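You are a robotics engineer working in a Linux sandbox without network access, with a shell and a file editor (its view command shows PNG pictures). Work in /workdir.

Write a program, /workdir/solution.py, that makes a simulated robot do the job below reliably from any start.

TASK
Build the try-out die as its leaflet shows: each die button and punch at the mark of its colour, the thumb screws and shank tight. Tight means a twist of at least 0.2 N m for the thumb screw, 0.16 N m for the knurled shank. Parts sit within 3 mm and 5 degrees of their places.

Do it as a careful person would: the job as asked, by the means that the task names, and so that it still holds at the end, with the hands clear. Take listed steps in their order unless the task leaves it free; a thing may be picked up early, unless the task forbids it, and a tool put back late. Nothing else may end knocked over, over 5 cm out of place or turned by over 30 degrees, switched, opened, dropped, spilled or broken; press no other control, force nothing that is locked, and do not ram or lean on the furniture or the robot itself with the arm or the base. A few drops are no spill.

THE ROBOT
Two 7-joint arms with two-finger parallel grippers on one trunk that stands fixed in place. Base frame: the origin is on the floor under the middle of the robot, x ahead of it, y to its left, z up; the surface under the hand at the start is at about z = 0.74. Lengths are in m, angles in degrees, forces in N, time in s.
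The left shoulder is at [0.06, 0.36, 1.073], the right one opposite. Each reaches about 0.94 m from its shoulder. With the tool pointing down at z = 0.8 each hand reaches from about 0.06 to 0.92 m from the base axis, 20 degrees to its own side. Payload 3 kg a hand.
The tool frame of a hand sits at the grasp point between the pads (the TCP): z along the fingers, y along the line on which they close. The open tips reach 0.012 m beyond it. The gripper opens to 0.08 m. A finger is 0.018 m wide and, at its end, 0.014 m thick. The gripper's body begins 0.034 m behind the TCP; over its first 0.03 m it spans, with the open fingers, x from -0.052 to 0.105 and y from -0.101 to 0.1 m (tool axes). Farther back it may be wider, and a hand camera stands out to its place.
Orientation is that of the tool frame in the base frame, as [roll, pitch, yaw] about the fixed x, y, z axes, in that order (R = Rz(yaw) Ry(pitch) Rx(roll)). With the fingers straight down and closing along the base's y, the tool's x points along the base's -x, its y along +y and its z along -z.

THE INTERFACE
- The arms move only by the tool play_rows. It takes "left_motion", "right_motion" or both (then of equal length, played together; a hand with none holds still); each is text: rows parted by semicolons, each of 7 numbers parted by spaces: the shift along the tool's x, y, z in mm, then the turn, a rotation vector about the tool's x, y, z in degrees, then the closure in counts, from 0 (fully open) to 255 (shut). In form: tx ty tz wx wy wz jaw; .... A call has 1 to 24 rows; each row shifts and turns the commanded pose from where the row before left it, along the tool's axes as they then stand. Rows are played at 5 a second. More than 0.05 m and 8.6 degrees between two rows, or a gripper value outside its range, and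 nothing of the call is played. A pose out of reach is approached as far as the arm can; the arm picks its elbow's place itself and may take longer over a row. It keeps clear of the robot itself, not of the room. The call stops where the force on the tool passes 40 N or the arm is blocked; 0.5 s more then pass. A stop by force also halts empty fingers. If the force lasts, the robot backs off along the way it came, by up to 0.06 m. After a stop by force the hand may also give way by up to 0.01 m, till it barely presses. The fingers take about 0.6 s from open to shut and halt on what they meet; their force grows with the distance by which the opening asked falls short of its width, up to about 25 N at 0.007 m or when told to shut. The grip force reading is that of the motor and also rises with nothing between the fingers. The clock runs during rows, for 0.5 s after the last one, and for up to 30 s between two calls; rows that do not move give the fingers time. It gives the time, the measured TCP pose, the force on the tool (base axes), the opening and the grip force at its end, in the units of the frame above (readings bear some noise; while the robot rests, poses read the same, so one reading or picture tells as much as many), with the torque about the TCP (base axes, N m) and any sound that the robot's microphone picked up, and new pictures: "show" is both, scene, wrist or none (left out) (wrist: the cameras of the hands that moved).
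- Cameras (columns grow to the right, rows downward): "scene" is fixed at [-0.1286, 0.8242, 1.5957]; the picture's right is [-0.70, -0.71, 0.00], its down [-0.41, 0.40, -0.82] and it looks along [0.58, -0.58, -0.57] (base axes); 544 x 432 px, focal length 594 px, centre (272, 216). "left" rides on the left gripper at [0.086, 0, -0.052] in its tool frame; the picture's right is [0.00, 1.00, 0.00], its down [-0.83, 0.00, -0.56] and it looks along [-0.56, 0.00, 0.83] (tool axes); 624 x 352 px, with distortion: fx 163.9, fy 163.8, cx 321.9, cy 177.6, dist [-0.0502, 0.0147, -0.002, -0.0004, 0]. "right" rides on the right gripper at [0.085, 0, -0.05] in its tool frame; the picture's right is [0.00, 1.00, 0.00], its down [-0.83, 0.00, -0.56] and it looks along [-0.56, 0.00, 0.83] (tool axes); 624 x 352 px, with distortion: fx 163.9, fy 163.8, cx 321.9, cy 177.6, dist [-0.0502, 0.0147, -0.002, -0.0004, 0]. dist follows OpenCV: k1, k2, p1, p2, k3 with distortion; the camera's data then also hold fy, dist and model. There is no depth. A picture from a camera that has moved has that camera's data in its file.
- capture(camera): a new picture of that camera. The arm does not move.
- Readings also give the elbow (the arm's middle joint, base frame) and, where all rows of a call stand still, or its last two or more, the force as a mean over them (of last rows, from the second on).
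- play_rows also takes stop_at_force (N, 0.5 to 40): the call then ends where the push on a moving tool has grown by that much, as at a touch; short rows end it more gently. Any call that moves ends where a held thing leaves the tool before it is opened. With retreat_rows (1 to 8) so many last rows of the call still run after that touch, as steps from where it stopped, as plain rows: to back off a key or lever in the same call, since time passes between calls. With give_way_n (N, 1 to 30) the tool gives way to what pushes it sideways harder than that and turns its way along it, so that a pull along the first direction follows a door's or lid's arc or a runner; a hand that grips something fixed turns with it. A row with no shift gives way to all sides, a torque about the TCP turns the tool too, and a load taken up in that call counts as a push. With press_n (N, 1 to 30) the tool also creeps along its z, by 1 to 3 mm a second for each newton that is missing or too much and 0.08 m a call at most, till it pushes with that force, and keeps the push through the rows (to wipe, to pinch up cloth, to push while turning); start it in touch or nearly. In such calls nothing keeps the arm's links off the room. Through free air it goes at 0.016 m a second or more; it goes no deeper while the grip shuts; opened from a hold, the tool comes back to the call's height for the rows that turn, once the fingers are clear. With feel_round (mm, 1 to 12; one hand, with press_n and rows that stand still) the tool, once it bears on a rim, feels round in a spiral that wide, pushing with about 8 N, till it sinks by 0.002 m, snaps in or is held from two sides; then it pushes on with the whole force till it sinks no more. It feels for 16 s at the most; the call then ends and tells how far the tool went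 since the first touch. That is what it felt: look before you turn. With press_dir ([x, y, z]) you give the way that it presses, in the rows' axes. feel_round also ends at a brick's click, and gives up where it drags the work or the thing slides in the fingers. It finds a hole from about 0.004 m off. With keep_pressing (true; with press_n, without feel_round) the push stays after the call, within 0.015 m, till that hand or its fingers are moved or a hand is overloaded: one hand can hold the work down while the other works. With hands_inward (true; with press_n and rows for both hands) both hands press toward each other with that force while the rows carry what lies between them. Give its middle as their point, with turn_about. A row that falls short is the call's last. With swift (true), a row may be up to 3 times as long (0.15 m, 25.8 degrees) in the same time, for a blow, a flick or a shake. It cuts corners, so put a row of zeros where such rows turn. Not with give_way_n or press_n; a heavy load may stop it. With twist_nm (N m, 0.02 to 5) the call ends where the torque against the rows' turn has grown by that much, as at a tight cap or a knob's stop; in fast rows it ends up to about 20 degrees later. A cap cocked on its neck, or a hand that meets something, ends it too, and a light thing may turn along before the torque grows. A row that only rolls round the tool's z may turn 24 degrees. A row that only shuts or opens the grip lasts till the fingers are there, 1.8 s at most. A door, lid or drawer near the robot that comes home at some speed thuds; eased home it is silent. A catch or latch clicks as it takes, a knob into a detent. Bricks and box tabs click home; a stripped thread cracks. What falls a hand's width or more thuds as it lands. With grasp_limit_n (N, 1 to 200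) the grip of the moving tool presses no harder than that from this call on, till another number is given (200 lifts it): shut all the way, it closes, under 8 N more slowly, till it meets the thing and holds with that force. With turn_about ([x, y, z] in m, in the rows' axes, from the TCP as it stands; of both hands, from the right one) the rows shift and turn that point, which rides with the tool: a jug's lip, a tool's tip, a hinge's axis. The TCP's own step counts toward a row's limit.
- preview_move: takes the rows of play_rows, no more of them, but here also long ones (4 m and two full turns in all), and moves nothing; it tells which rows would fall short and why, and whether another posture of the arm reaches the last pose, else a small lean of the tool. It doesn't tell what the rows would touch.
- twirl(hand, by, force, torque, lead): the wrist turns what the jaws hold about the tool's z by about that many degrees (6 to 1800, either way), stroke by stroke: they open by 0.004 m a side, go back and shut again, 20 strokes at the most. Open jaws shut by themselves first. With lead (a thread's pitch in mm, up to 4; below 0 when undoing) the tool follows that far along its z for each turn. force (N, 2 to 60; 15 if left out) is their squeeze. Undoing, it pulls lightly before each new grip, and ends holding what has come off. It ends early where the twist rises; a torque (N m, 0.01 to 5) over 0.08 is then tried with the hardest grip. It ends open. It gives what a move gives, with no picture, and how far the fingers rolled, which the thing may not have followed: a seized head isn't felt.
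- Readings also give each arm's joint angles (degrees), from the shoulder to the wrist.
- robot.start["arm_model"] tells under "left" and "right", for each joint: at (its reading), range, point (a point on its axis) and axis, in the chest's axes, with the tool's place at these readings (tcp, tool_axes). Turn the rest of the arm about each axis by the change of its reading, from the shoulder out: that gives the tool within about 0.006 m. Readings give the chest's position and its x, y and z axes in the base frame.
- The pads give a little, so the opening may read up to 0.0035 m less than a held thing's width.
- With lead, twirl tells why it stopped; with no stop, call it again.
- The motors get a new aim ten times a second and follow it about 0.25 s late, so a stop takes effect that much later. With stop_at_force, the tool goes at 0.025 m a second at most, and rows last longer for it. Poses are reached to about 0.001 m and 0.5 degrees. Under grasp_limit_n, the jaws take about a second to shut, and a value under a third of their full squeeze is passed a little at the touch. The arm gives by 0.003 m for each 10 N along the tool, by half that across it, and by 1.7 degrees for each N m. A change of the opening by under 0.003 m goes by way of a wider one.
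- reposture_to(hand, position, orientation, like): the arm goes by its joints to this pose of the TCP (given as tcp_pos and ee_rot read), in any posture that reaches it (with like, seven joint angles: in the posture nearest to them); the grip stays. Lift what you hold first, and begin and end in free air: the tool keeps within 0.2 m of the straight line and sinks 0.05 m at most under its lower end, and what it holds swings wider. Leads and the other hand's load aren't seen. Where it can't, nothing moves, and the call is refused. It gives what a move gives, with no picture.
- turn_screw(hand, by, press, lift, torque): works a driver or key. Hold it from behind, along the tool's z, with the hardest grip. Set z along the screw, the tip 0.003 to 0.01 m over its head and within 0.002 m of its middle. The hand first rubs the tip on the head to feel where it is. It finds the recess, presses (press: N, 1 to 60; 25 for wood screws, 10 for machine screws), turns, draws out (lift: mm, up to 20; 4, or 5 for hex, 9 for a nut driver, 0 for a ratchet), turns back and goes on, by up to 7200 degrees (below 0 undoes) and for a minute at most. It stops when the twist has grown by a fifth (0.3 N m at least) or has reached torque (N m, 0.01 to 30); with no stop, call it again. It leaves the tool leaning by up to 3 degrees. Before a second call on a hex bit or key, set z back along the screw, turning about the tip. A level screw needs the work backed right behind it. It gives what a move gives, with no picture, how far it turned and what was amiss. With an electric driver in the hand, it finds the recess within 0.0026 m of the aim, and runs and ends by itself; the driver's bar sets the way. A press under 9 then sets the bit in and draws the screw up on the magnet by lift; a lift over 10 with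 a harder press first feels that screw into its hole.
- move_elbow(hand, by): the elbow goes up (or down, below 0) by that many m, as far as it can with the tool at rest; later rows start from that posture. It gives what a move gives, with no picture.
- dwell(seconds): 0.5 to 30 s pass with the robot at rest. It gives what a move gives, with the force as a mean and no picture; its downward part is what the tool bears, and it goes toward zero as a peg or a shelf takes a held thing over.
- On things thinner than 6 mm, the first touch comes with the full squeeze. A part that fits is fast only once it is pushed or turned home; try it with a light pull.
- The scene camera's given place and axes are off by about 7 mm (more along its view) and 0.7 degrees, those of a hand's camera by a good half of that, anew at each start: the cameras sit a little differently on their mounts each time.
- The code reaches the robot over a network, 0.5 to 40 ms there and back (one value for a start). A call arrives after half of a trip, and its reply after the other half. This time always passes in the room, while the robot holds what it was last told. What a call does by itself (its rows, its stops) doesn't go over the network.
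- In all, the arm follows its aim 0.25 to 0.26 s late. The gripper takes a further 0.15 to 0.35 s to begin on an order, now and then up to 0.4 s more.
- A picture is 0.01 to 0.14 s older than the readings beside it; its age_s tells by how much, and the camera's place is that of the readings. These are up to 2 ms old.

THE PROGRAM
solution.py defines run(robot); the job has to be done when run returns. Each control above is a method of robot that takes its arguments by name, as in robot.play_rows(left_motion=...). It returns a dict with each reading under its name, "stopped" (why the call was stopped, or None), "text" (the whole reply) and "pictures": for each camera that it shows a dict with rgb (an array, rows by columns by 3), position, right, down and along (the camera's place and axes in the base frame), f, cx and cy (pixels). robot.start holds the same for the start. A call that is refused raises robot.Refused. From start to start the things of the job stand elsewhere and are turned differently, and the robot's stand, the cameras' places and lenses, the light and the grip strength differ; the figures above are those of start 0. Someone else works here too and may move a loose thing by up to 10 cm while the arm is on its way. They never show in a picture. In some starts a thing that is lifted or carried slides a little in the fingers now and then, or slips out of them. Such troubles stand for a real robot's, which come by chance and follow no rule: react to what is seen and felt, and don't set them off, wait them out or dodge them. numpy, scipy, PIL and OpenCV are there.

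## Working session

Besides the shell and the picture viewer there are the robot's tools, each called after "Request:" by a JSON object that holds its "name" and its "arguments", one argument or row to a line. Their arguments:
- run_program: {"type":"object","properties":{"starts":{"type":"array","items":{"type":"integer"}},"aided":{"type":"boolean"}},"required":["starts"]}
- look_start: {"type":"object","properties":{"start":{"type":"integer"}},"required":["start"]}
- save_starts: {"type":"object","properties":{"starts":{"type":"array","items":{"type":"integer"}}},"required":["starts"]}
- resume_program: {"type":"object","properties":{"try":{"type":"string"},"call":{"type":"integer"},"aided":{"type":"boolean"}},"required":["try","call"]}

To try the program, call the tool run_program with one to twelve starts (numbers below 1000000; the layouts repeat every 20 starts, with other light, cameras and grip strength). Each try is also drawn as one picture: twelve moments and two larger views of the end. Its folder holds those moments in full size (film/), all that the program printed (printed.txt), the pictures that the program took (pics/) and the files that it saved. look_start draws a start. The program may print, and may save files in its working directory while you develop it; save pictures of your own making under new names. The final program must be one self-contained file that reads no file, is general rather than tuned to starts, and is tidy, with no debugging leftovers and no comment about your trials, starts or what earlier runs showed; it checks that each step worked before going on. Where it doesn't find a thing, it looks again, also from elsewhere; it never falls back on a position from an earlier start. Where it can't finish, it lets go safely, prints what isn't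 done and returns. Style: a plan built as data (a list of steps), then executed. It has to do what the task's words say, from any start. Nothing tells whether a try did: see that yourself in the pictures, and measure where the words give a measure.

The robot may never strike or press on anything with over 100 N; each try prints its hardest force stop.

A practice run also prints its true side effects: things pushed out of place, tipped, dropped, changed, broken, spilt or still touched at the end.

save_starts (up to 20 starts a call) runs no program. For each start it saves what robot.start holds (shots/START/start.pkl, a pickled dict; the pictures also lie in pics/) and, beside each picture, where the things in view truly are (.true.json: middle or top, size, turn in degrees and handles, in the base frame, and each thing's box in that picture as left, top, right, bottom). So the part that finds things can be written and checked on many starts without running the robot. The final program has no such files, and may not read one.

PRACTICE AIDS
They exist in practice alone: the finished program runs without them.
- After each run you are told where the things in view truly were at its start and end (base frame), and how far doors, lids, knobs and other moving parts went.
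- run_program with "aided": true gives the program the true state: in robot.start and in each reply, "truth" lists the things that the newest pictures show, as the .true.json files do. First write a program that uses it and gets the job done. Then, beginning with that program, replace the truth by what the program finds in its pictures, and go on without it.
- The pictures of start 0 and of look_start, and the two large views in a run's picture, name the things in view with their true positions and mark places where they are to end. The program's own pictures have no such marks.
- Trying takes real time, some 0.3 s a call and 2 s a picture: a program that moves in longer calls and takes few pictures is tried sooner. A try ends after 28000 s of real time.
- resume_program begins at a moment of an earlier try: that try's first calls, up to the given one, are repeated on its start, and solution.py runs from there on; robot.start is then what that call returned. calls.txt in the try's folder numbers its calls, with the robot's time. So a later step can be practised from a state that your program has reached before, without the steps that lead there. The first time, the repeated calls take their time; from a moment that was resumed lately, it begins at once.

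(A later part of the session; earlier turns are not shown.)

View /tmp/o.png

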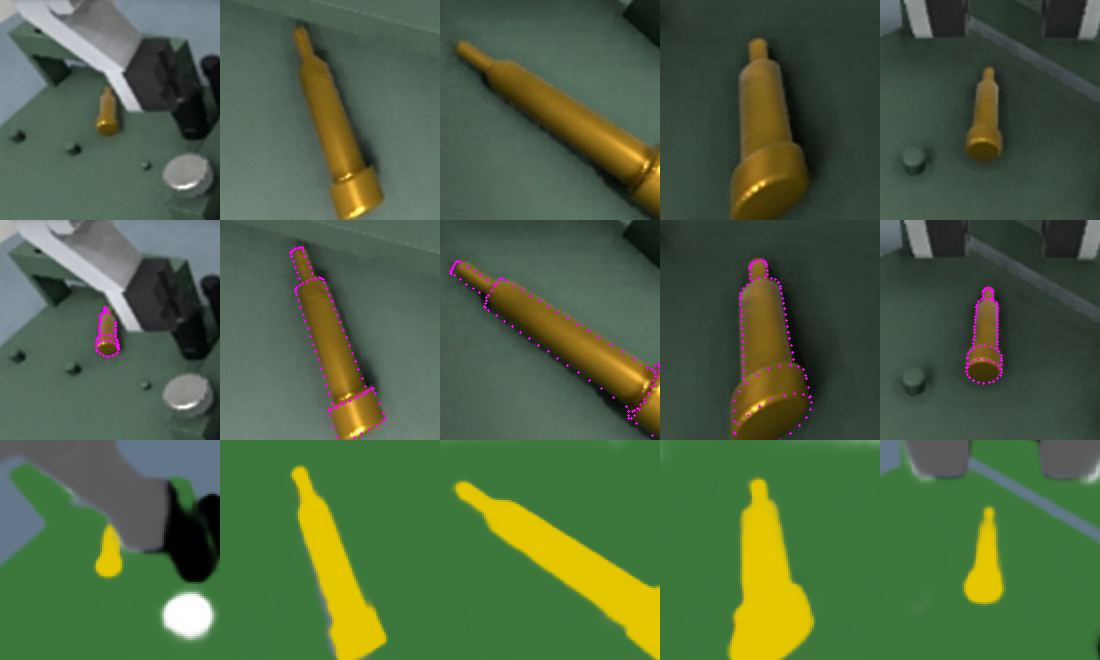

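```bash
cd /workdir && ls && wc -l src/*.py && cat /tmp/label.txt | tail -5 && ls data/img | sed 's/-.*//' | sort | uniq -c | tail -40; ps aux | grep python | head
```

```text
__pycache__
data
dev
log.txt
pics
runs
shots
solution.py
src
start0
view
views.pkl
   281 src/10_geometry.py
    95 src/20_things.py
   317 src/30_vision.py
   140 src/40_arm.py
   227 src/50_scene.py
   427 src/60_planning.py
   415 src/70_job.py
   314 src/90_network.py
  2216 total
    222 r16_31
    133 r16_34
    181 r16_38
    244 r16_39
    200 r17_22
    265 r17_23
    144 r17_25
    158 r17_27
    242 r17_28
    153 r17_29
    109 r17_30
    213 r19_46
    185 r19_49
    137 r19_51
    181 r19_54
     76 r19_58
    189 r19_59
     92 r19_63
    215 r19_65
    207 r19_70
     46 s0
     46 s1
     46 s10
     46 s11
     46 s12
     48 s13
     46 s14
     46 s15
     46 s16
     46 s17
     46 s18
     46 s19
     46 s2
     42 s3
     46 s4
     46 s5
     46 s6
     46 s7
     45 s8
     46 s9
agent     9619  0.0  0.0   4320  2676 ?        S    23:17   0:00 grep python
```

```bash
cd /workdir && cat src/20_things.py src/70_job.py
```

```text
# ------------------------------------------------------------------ the things of the job

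ROOM, SLATE, GREEN, BLUE, STEEL, DARK, ORANGE, GOLD, RED, BLACK, SILVER = range(11)


@dataclasses.dataclass(frozen=True, eq=False)
class Kind:
    """A kind of thing. A part stands on z = 0 the way up that it is fitted."""

    name: str
    colour: int
    shape: Shape
    grips: tuple = ()         # at which heights (mm) the fingers may hold it
    ends_alike: bool = False  # it may be fitted either way up
    stands: bool = True       # it stands safely on a flat place

    @property
    def is_round(self):
        return not len(self.shape.boxes)


def button(name, colour, bore):
    shape = Shape(rounds=[(0, 0, 0, 20, 8)], holes=[(0, 0, 0, 20, bore)], spacing=2.5)
    return Kind(f"{name} die button", colour, shape, (16, 12), ends_alike=True)


def punch(name, colour, tip):
    shape = Shape(rounds=[(0, 0, 0, 14, tip), (0, 0, 14, 51, 5.5), (0, 0, 51, 59, 7.5)], spacing=2.5)
    return Kind(f"{name} punch", colour, shape, (55, 39), stands=False)


BUTTONS = button("gold", GOLD, 2.8), button("black", BLACK, 4), button("silver", SILVER, 5)
PUNCHES = punch("gold", GOLD, 2.5), punch("black", BLACK, 3.5), punch("silver", SILVER, 4.5)
COLLAR = Kind("brass collar", GOLD, Shape(rounds=[(0, 0, 0, 16, 12)], holes=[(0, 0, 0, 16, 7)]), (12, 8), True)
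SPRING = Kind("die spring", RED, Shape(rounds=[(0, 0, 0, 30, 10.8)], holes=[(0, 0, 0, 30, 7)]), (26, 22, 17), True)
SCREW = Kind("thumb screw", SILVER, Shape(rounds=[(0, 0, 0, 24, 3), (0, 0, 24, 32, 6.5), (0, 0, 32, 42, 12.5)],
                                          spacing=2.5), (37, 9), stands=False)
SHANK = Kind("knurled shank", BLACK, Shape(rounds=[(0, 0, 0, 40, 12.5)], holes=[(0, 0, 0, 12, 5)]), (34, 27, 20, 8))

STATIONS, POSTS, SCREW_HOLES = (-25, 0, 25), (-76, 76), (-48, 48)
SHOE = Kind("die shoe", BLUE, Shape(
    boxes=[(-100, 100, -40, 40, 0, 22)], rounds=[(x, 0, 22, 103, 6) for x in POSTS],
    holes=[(x, 0, 14, 22, 8.9) for x in STATIONS], marks=[(x - 6, x + 6, -33, -27, 22, 22) for x in STATIONS],
    spacing=5))
GUIDE_PLATE = Kind("guide plate", STEEL, Shape(
    boxes=[(-90, 90, -20, 20, 0, 10)], holes=[(x, 0, 0, 10, r) for x, r in zip(POSTS + STATIONS, (7, 7, 3.9, 4.9, 5.9))],
    marks=[(x - 6, x + 6, -18, -12, 10, 10) for x in STATIONS[:2]], spacing=5), (5,))
PUNCH_PLATE = Kind("punch plate", DARK, Shape(
    boxes=[(-90, 90, -20, 20, 0, 12)],
    holes=[(x, 0, 0, 12, 7) for x in POSTS + STATIONS] + [(x, 0, 0, 12, 4.3) for x in SCREW_HOLES], spacing=5), (6,))
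TOP_PLATE = Kind("top plate", ORANGE, Shape(
    boxes=[(-62, 62, -20, 20, 0, 16)], rounds=[(0, 0, 16, 26, 4)],
    holes=[(x, 0, 0, 9, 9) for x in STATIONS] + [(x, 0, 0, 16, 4.1) for x in SCREW_HOLES], spacing=5), (8, 14))
BARE_STEEL = {kind: Kind("posts or stud", SILVER, Shape(rounds=kind.shape.rounds / MM)) for kind in (SHOE, TOP_PLATE)}
PARTS = (GUIDE_PLATE, PUNCH_PLATE, TOP_PLATE, *BUTTONS, *PUNCHES, COLLAR, COLLAR, SPRING, SPRING, SCREW, SCREW, SHANK)

BENCH_Z = 0.74
BENCH = Kind("bench", SLATE, Shape(boxes=[(-216, 216, -636, 636, -30, 0)], spacing=25))
BENCH_IN_VIEW = Kind("bench", SLATE, Shape(
    boxes=[(-216, 10, -636, 636, -1, 0), (10, 216, -636, -400, -1, 0), (10, 216, 400, 636, -1, 0)], spacing=20))
WALLS = Kind("walls and shelf", ROOM, Shape(
    boxes=[(219, 400, -800, 900, -300, 900), (-800, 400, -800, -639, -300, 900), (80, 219, -325, 325, 395, 600),
           (130, 219, 225, 275, 320, 395), (130, 219, -275, -225, 320, 395)], spacing=100))
UNSEEN = Kind("what has not been looked at", ROOM, Shape(
    boxes=[(-216, 216, -636, 636, 0, 115), (-800, 400, -800, -620, -300, 900)], spacing=200))
CLUTTER = Kind("where a loose part may stand", ROOM, Shape(boxes=[(-216, 216, -636, 636, 0, 72)], spacing=200))
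LEAFLET_STAND = Kind("leaflet", ROOM, Shape(boxes=[(0, 190, -210, 210, 0, 297)], spacing=10))
LEAFLET_ON_BENCH = frame((0.0125, 0, 0)) @ turn("y", 28)
TRAY = Kind("parts tray", GREEN, Shape(
    boxes=[(-100, 100, -120, 120, 0, 12), (63, 87, -35, 115, 47, 65), (63, 87, -35, -27, 12, 47),
           (63, 87, 107, 115, 12, 47), (-40, 40, -102, -78, 12, 38)],
    rounds=[(x, y, 12, 18, 3) for x, y in ((0, 95), (0, 36), (0, -26), (-72, -93), (-72, -45), (-72, 50), (-72, 95))],
    holes=[(75, y, 47, 65, 6.6) for y in (-10, 40, 90)] + [(x, -90, 13, 38, 3.9) for x in (-24, 24)], spacing=7))
TRAY_TOPS = (0, -90, 38), (75, 15, 65), (75, 65, 65)
HOLDERS = ([(75, y, 14) for y in (-10, 40, 90)], 51), ([(x, -90, 14) for x in (-24, 24)], 24)
SHOE_DRAG_RADIUS = 0.08
BOARD = Kind("plate board", GREEN, Shape(
    boxes=[(-100, 100, -100, 100, 0, 12), (-95, 95, -40, -30, 12, 22), (-95, 95, 30, 40, 12, 22)], spacing=7))

DOWN = turn("y", 180)
OPEN = 80 * MM
PALM = Kind("hand", ROOM, Shape(
    boxes=[(-23, 23, -103, 103, -60, -34), (-32, 32, -103, 103, -100, -60), (-52, -23, -17, 17, -83, -46),
           (72, 110, -14, 14, -84, -49), (30, 80, -8, 8, -100, -66)], rounds=[(0, 0, -290, -100, 48)], spacing=12))


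@functools.cache
def fingers(opening_mm, closing_mm=0):
    """The fingers at an opening, with the space that they sweep as they close by so much."""
    inner, outer = (opening_mm - closing_mm) / 2, opening_mm / 2
    return Kind("fingers", ROOM, Shape(
        boxes=[(-9, 9, inner, outer + 14, -7, 12), (-11, 11, inner + 6, outer + 25, -34, -7),
               (-9, 9, -outer - 14, -inner, -7, 12), (-11, 11, -outer - 25, -inner - 6, -34, -7)], spacing=5))


# ------------------------------------------------------------------ the job

@dataclasses.dataclass(frozen=True)
class Seat:
    """Where a part belongs, in mm on the part that carries it."""

    kind: Kind
    carrier: Kind
    x: float
    z: float
    slide: float  # how far it goes down from where it first engages
    fall: float   # how much of that it may go by itself
    thread: float = 0  # how far it is then screwed in

    def pose(self, scene):
        return next(body.pose for body in scene.die if body.kind is self.carrier) @ frame((self.x * MM, 0, self.z * MM))

    def target(self, scene):
        return Target.at(Body(self.kind, self.pose(scene)), self.slide * MM, self.fall * MM)

    def holds(self, part, scene):
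        """Whether that part sits here, the right way round."""
        poses = self.target(scene).poses
        off = part.middle - apply(poses[0], part.shape.middle)
        off[2] -= np.clip(off[2], -self.thread * MM, 0)
        turned, tilted = (min(angle_between(part.pose[:3, axis], pose[:3, axis]) for pose in poses) for axis in (0, 2))
        return norm(off) < 2.8 * MM and (tilted < 10 if self.kind.is_round else max(turned, tilted) < 3)


class Job:
    """The robot at work. Each step checks its outcome and raises Trouble where that is not right."""

    def __init__(self, robot):
        self.robot, self.arms = robot, [Arm(robot, "left"), Arm(robot, "right")]
        self.scene = None
        self.glances = []   # the first views, in which the bench is sought
        self.fitted = {}    # the part in each seat
        self.sought = 0     # how many parts were still missing after the last search
        self.origin = None  # where the part in the hand came from

    # moving

    def travel(self, arm, target):
        """Brings a hand to a pose through free air, once the other one is out of the way."""
        if target is not arm.rest:
            self.rest([other for other in self.arms if other is not arm])
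            if abs(arm.joints[2]) > 75 and not arm.load:
                with contextlib.suppress(Trouble):
                    self.rest([arm])
                if arm.pose[2, 3] > arm.rest[2, 3] - 0.08:
                    arm.untwist()
        arm.move(*route(arm, target, self.scene), pace=0.012 if arm.load else 0.03)
        if arm.stopped:
            raise Trouble(arm.stopped)
        arm.raise_elbow()
        arm.settle(target, 4 * MM)
        if mismatch(arm.pose, target) > 8 * MM:
            raise Trouble(f"the {arm.name} hand fell short")

    def rest(self, arms=None):
        for arm in arms or self.arms:
            if not arm.at_rest:
                self.travel(arm, arm.rest)

    def back_off(self, arm):
        """Lifts a hand out from among the things, by the way that keeps it clearest of them."""
        directions = UP, -arm.pose[:3, 2], UP - arm.pose[:3, 2], UP - self.scene.bench.pose[:3, 0]
        shifts = [0 * UP] + [unit(direction) * run for run in (0.02, 0.04, 0.07, 0.11) for direction in directions]
        ways = [np.array([arm.pose, *along_lines([arm.pose, shifted(arm.pose, shift)], 8 * MM, 8)]) for shift in shifts]
        bodies = self.scene.bodies()
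        costs = [np.minimum(crowding(hand(arm.width), way, bodies, True)[1:], 15).sum() / 3 + 20 * norm(shift)
                 for way, shift in zip(ways, shifts)]
        costs += trouble_at(arm, hand(OPEN, 2.5) + hand(arm.width, 2.5), np.array([way[-1] for way in ways]), bodies)
        if np.argmin(costs) and not arm.at_rest:
            arm.play(ways[np.argmin(costs)][1:])

    # looking

    def look_from(self, stations):
        """A view from each of these places over the bench, with the camera turned by the angle given with it."""
        bench, views = self.scene.bench.pose, []
        for arm, (place, yaw) in itertools.product(self.arms, stations):
            eye = apply(bench, place)
            if arm is min(self.arms, key=lambda arm: arm.distance(eye)):
                poses = np.array([frame(eye, bench[:3, :3]) @ turn("z", angle) for angle in (yaw, -yaw, 0)])
                poses = np.concatenate([poses, shifted(poses, UP * 0.04)]) @ DOWN @ frame(-arm.camera.mount[:3, 3])
                for pose in poses[trouble_at(arm, hand(OPEN, 2.5), poses, self.scene.bodies()) < 3][:1]:
                    arm.grip(OPEN)
                    self.travel(arm, pose)
                    views.append(arm.look())
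        return views

    def overview(self, scatter=0.0):
        """Views of the whole bench, from over its front edge and from over its middle."""
        shift = DICE.uniform(-scatter, scatter, 3) * (0.5, 1, 0.2)
        front = [(shift + (-0.21, y, 0.21), yaw) for y, yaw in zip(np.arange(-0.5, 0.51, 0.2), itertools.cycle((-25, 25)))]
        middle = [(shift + (0, y, 0.23), -90 if y > 0.05 else 90) for y in np.arange(0.58, -0.5, -0.145)]
        return self.look_from(front + middle)

    def look_at(self, place, count=3):
        """Close views of a place, each from another side."""
        arm, views = min(self.arms, key=lambda arm: max(arm.distance(place), 0.7) + 0.08 * arm.at_rest), []
        arm.grip(OPEN)
        for _ in range(count):
            self.travel(arm, viewpoint(arm, place, self.scene, views))
            views.append(arm.look())
        return views

    def survey(self):
        """Finds the bench roughly, then from nearer to its ends, and then all that is on it."""
        for arm in self.arms:
            if self.glances and not self.scene:
                arm.move(nudged(arm.pose, step_between(arm.pose, arm.rest) / 3), stop_at_force=10)
        self.glances += [arm.look() for arm in self.arms]
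        self.scene = Scene(self.glances)
        self.scene = Scene(self.glances + self.look_from([((-0.25, y, 0.3), 0) for y in (0.35, -0.35)]))
        views = self.overview()
        self.scene.find_fixtures(views)
        self.scene.find_parts(views)

    def inspect(self, kind, near):
        """The loose part of this kind that is nearest to a place, just seen close up, and the views of it."""
        scene = self.scene
        for _ in range(4):
            self.sought = min(self.sought, scene.missing)
            if scene.missing > self.sought or all(part.kind is not kind for part in scene.loose):
                views = self.overview(0.07)
                scene.find_die(views)
                scene.find_parts(views)
                self.sought = scene.missing
            known = [part for part in scene.loose if part.kind is kind]
            if not known:
                break
            expected = min(known, key=lambda part: norm(part.middle - near))
            views = self.look_at(expected.sight)
            if scene.die[0].distance(expected.middle) < 0.1 and norm((expected.middle - scene.die[0].middle)[:2]) < 0.11:
                scene.find_die(views)
            scene.find_parts(views, expected.middle, 0.12)
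            for part in sorted(scene.loose, key=lambda part: norm(part.middle - expected.middle)):
                if part.kind is kind and part not in known and norm(part.middle - expected.middle) < 0.04:
                    return part, views
            scene.loose = [part for part in scene.loose if part is not expected]
        raise Trouble(f"no {kind.name} is to be seen")

    # handling

    def take(self, part, views, transfer):
        """Grips a part, after a last look at it, and lifts it."""
        arm, scene = transfer.arm, self.scene
        arm.grip(transfer.opening)
        self.travel(arm, shifted(transfer.grasp, transfer.way_in[-1]))
        view, before = arm.look(), part.middle
        if likeness(part, [Backdrop(view, scene.bodies(but=[part]))]) < -0.05:
            raise Trouble(f"the {part.kind.name} is no longer where it was")
        align([([part], freedom(1, 1))], [*views, view, view], scene.bodies(), (2, 1.5))
        grasp = shifted(transfer.grasp, part.middle - before)
        way = [shifted(grasp, shift) for shift in transfer.way_in]
        arm.settle(way[-1], 1.2 * MM)
        arm.snags.append(grasp)
        arm.move(*way[-2::-1], grasp, pace=5 * MM, stop_at_force=8)
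        if not arm.stopped:
            arm.settle(grasp, 0.8 * MM)
        if mismatch(arm.pose, grasp) > 3 * MM:
            raise Trouble(f"something is in the way of the fingers at the {part.kind.name}")
        arm.grip(0)
        if not -3.5 * MM < arm.width - transfer.width < 2 * MM:
            arm.grip(transfer.opening)
            raise Trouble(f"the fingers did not close on the {part.kind.name}")
        offset = (inverse(arm.pose) @ grasp)[:3, 3] * (1, 0, 1)
        arm.load = Body(part.kind, shifted(transfer.hold, offset))
        self.origin = Target.at(part, transfer.way_out[-1][2] - 0.015, 5 * MM)
        scene.loose.remove(part)
        arm.snags.pop()
        arm.move(*(shifted(grasp, shift) for shift in transfer.way_out), pace=4 * MM)
        if arm.stopped:
            arm.snags.append(grasp)
            raise Trouble(arm.stopped)
        self.check_load(arm)

    def check_load(self, arm):
        """Looks whether the part has slid in the fingers, and if so how it sits now. Gives the view."""
        view, seen = arm.look(), arm.held
        if seen.kind.is_round:
            free, slides = freedom(0.1, 0.1, 1), np.outer((-3, -6), UP)
        else:
            free = freedom(1, 0.2, 1, 0.3, 2, 0.2, arm.pose[:3, :3])
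            slides = np.outer((-12, -8, -4, 4, 8, 12), arm.pose[:3, 0])
        lock_on([seen], free, [view], [], [shifted(seen.pose, slide * MM) for slide in slides])
        ends = [seen.shape.low * UP, seen.shape.high * UP] if seen.kind.is_round else [seen.shape.low, seen.shape.high]
        if norm(apply(seen.pose, ends) - apply(arm.held.pose, ends)).max() > 2.5 * MM:
            arm.load.pose = inverse(arm.pose) @ seen.pose
        return view

    def lower(self, arm, goal, slide, fall):
        """Lowers the held part to a pose, feeling round where it stays on a rim. Tells whether it got there."""
        tool = shifted(goal @ inverse(arm.load.pose), UP * fall)
        arm.settle(shifted(tool, UP * (slide - fall + 3 * MM)))
        aim, spirals = tool, [4, 8, 8] if slide else []
        while True:
            start = arm.pose
            arm.move(shifted(aim, UP * (tool[2, 3] - aim[2, 3] - 0.5 * MM)), pace=2 * MM, give_way_n=2, stop_at_force=10)
            if arm.pose[2, 3] < tool[2, 3] + 2 * MM:
                return norm((arm.pose - tool)[:2, 3]) < 12 * MM
            if arm.pose[2, 3] > start[2, 3] - MM:
                if not spirals:
                    return False
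                if arm.pose[2, 3] > tool[2, 3] + slide - fall - 3 * MM and norm((arm.pose - tool)[:2, 3]) > 2 * MM:
                    arm.move(shifted(arm.pose, UP * 3 * MM), shifted(tool, UP * (arm.pose - tool)[2, 3] + UP * 2 * MM))
                arm.play([arm.pose] * 5, press_n=8, feel_round=spirals.pop(0), press_dir=(-arm.pose[2, :3]).tolist())
            aim = arm.pose

    def let_go(self, arm, goal):
        """Opens the fingers a little and lifts them off the part, which is then expected at that pose."""
        part, arm.load = arm.held, None
        arm.grip(min(arm.width + 10 * MM, OPEN))
        self.scene.loose.append(part)
        self.back_off(arm)
        part.pose = goal

    def put(self, arm, place):
        """Brings the held part to a seat or to another target, and lets it go there."""
        scene, name, on_die = self.scene, arm.load.kind.name, isinstance(place, Seat)
        for _ in range(4):
            target = place.target(scene) if on_die else place
            cost, index, fall = plan_release(arm, arm.load.pose, arm.width, target, scene.bodies())
            if cost >= BLOCKED:
                raise Trouble(f"there is no room to put the {name} down as it is held")
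            above = shifted(target.poses[index], UP * (target.slide + 0.015))
            self.travel(arm, above @ inverse(arm.load.pose))
            view = self.check_load(arm)
            if on_die:
                scene.confirm_die(view, arm.held)
                target = place.target(scene)
            if mismatch(above, arm.held.pose) < 8 * MM:
                if self.lower(arm, target.poses[index], target.slide, fall) or not target.slide:
                    return self.let_go(arm, target.poses[index])
                arm.move(shifted(arm.pose, UP * (view.tool - arm.pose)[2, 3]), pace=4 * MM, give_way_n=2)
        raise Trouble(f"the {name} does not go in")

    def push(self, part, transfer):
        """Pushes a part along with the shut fingers."""
        arm, start, (shift,) = transfer.arm, transfer.grasp, transfer.way_out
        arm.grip(0)
        self.travel(arm, shifted(start, transfer.way_in[-1]))
        arm.settle(start, 1.2 * MM)
        if not arm.stopped:
            arm.move(shifted(start, shift), shifted(start, shift - unit(shift) * 4 * MM), pace=3 * MM, stop_at_force=15)
            part.pose = shifted(part.pose, (arm.pose - start)[:3, 3] * (1, 1, 0))
        self.back_off(arm)
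        arm.grip(0.02)

    def advance(self, part, views, seat=None, detours=0, waiting=()):
        """Takes a part to its seat, else to an open place, else pushes it free; or first puts aside what is in the way.

        detours: how often it has been moved already. waiting: the parts that this one is in the way of.
        """
        scene = self.scene
        goals = [(0, seat.target(scene))] if seat else []
        goals += [(7 + 2 * detours, target) for target in resting_places(part, scene, waiting)]
        others = [other for other in scene.loose if other not in (part, *waiting) and len(waiting) < 2]
        tidied = scene.bodies(but=[part, *others]) + [Body(other.kind, other.pose, movable=True) for other in others]
        for plan, aim, bodies in (plan_best, goals, scene.bodies(but=[part])), (plan_best, goals, tidied), (plan_push, scene, tidied):
            transfer = plan(self.arms, part, aim, bodies)
            if transfer.cost >= BLOCKED:
                continue
            for other in in_the_way(transfer, others) if bodies is tidied else []:
                return self.advance(*self.inspect(other.kind, other.middle), waiting=(part, *waiting))
            if not transfer.target:
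                return self.push(part, transfer)
            if bodies is not tidied:
                self.take(part, views, transfer)
                return self.put(transfer.arm, seat if seat and transfer.target is goals[0][1] else transfer.target)
        raise Trouble(f"the {part.kind.name} can neither be gripped nor pushed free")

    # the steps

    def draw_shoe(self):
        """Draws the shoe by its posts to where the hands that bring the parts reach it well."""
        scene, shoe = self.scene, self.scene.die[0]
        for _ in range(3):
            if not (drag := plan_drag(self.arms, scene)):
                return
            post, shift = drag
            grasps, bodies = shifted(SPINS @ DOWN, apply(shoe.pose, post + UP * 0.085)), scene.bodies(but=[shoe])
            costs = np.array([trouble_at(arm, hand(0.03, 2), grasps, bodies)
                              + trouble_at(arm, hand(0.03, 2), shifted(grasps, shift), bodies)
                              + np.abs(grasps[:, :3, 0] @ unit(shift)) + norm(grasps[:, :3, 0] - arm.pose[:3, 0]) / 5
                              for arm in self.arms])
            if costs.min() >= BLOCKED:
                return
            arm, grasp = self.arms[costs.min(1).argmin()], grasps[costs.min(0).argmin()]
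            self.travel(arm, shifted(grasp, UP * 0.05))
            scene.find_die([arm.look()])
            top = apply(shoe.pose, post + UP * 0.085)
            if norm(top - grasp[:3, 3]) < 5 * MM:
                arm.grip(0.03)
                arm.move(frame(top, grasp[:3, :3]), pace=5 * MM, stop_at_force=10)
                arm.grip(0)
                if arm.width > 8 * MM:
                    for by in UP * 7 * MM, shift / 2, shift / 2, -UP * 6 * MM:
                        if not arm.stopped:
                            arm.move(shifted(arm.pose, by), pace=5 * MM)
                    shoe.pose = shifted(shoe.pose, (arm.pose[:3, 3] - top) * (1, 1, 0))
                arm.grip(0.03)
                arm.move(shifted(arm.pose, UP * 0.06), pace=0.01)
            scene.find_die(self.look_at(shoe.sight))

    def fit(self, seat):
        """Goes on till a part is seen to sit in its seat."""
        scene = self.scene
        for detours in range(8):
            part, views = self.inspect(seat.kind, seat.pose(scene)[:3, 3])
            if not seat.holds(part, scene):
                self.advance(part, views, seat, detours)
                part = scene.loose[-1]
                if part.kind is not seat.kind or not seat.holds(part, scene):
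                    continue
                views = self.look_at(part.sight)
                scene.find_die(views)
                part.pose = seat.pose(scene) @ turn("z", heading((inverse(seat.pose(scene)) @ part.pose)[:, 0]))
                if not scene.went_down(part, views):
                    continue
            scene.loose.remove(part)
            scene.die.append(part)
            part.pose = frame((*part.middle[:2], seat.pose(scene)[2, 3])) @ turn("z", heading(part.pose[:, 0]))
            self.fitted[seat] = part
            return
        raise Trouble(f"the {seat.kind.name} does not come to sit in its place")

    def tighten(self, seat, lead, tight):
        """Twirls a threaded part in till the twist is well over what counts as tight, and looks whether it is down."""
        scene, part = self.scene, self.fitted[seat]
        top = np.r_[seat.pose(scene)[:2, 3], part.hull[:, 2].max()]
        grasps = shifted(SPINS @ DOWN, top + UP * (1 if part.kind is SCREW else -3) * MM)
        costs = np.array([trouble_at(arm, hand(0.036), grasps, scene.bodies()) + 10 * arm.distance(top)
                          + np.abs(arm.linkage.solve(grasps)[0][:, 6] + 45) / 60 for arm in self.arms])
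        arm, grasp = self.arms[costs.min(1).argmin()], grasps[costs.min(0).argmin()]
        self.travel(arm, shifted(grasp, UP * 0.03))
        arm.grip(0.036)
        arm.settle(grasp)
        twist = max((arm.twirl(1.5 * tight, lead) for _ in range(5) if not arm.stopped), default=0)
        self.back_off(arm)
        views = self.look_at(top)
        scene.find_die(views)
        before, part.pose = part.pose, shifted(seat.pose(scene), -UP * seat.thread * MM)
        if twist < 1.15 * tight or not scene.went_down(part, views):
            lock_on([part], freedom(0.5, 0.5, 3), views, scene.bodies(), [before])
            raise Trouble(f"the {part.kind.name} is not tight")

    def recover(self):
        """Puts down what a hand still holds, gets the hands clear and looks where the die stands."""
        calm = contextlib.suppress(Trouble, self.robot.Refused)
        for arm in self.arms:
            for target in [self.origin, *resting_places(arm.held, self.scene)] if arm.load else []:
                with calm:
                    if arm.load and not arm.is_shut:
                        self.put(arm, target)
            with calm:
                if arm.load and not arm.is_shut:
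                    arm.move(shifted(arm.pose, UP * (BENCH_Z - arm.pose[2, 3])), pace=4 * MM, stop_at_force=8)
            with calm:
                if arm.load:
                    self.let_go(arm, shifted(arm.held.pose, UP * (BENCH_Z + 0.02 - arm.held.middle[2])))
                elif self.scene:
                    self.back_off(arm)
        with calm:
            if self.scene and self.scene.die:
                self.scene.find_die(self.look_at(self.scene.die[0].sight, 2))

    def attempt(self, step):
        for _ in range(8):
            try:
                step.action(self, *step.arguments)
                return True
            except (Trouble, self.robot.Refused) as trouble:
                print(f"{step.name}: {trouble}")
                self.recover()
        return False


Step = collections.namedtuple("Step", "name action arguments", defaults=[()])

SCREW_SEATS = [Seat(SCREW, TOP_PLATE, x, -2, 18, 6, 6) for x in SCREW_HOLES]
SHANK_SEAT = Seat(SHANK, TOP_PLATE, 0, 19, 7, 1, 3)
SEATS = [
    *(Seat(kind, SHOE, x, 14, 8, 4) for kind, x in zip(BUTTONS, STATIONS)),
    *(Seat(COLLAR, SHOE, x, 22, 82, 48) for x in POSTS),
    Seat(GUIDE_PLATE, SHOE, 0, 38, 66, 12),
    *(Seat(SPRING, SHOE, x, 48, 56, 20) for x in POSTS),
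    Seat(PUNCH_PLATE, SHOE, 0, 78, 26, 2),
    *(Seat(kind, GUIDE_PLATE, x, 1.5, 51, 8) for kind, x in zip(PUNCHES, STATIONS)),
    Seat(TOP_PLATE, PUNCH_PLATE, 0, 12, 8, 2),
    *SCREW_SEATS,
]
PLAN = [
    Step("find the parts", Job.survey),
    Step("bring the die shoe within reach", Job.draw_shoe),
    *(Step(f"fit the {seat.kind.name}", Job.fit, (seat,)) for seat in SEATS),
    *(Step("tighten the thumb screw", Job.tighten, (seat, 1.0, 0.2)) for seat in SCREW_SEATS),
    Step("fit the knurled shank", Job.fit, (SHANK_SEAT,)),
    Step("tighten the knurled shank", Job.tighten, (SHANK_SEAT, 1.25, 0.16)),
    Step("take the hands away", Job.rest),
]


def run(robot):
    job = Job(robot)
    for index, step in enumerate(PLAN):
        if not job.attempt(step):
            print("Not done: " + "; ".join(step.name for step in PLAN[index:-1]))
            job.attempt(PLAN[-1])
            return
    print("The die is built.")
```

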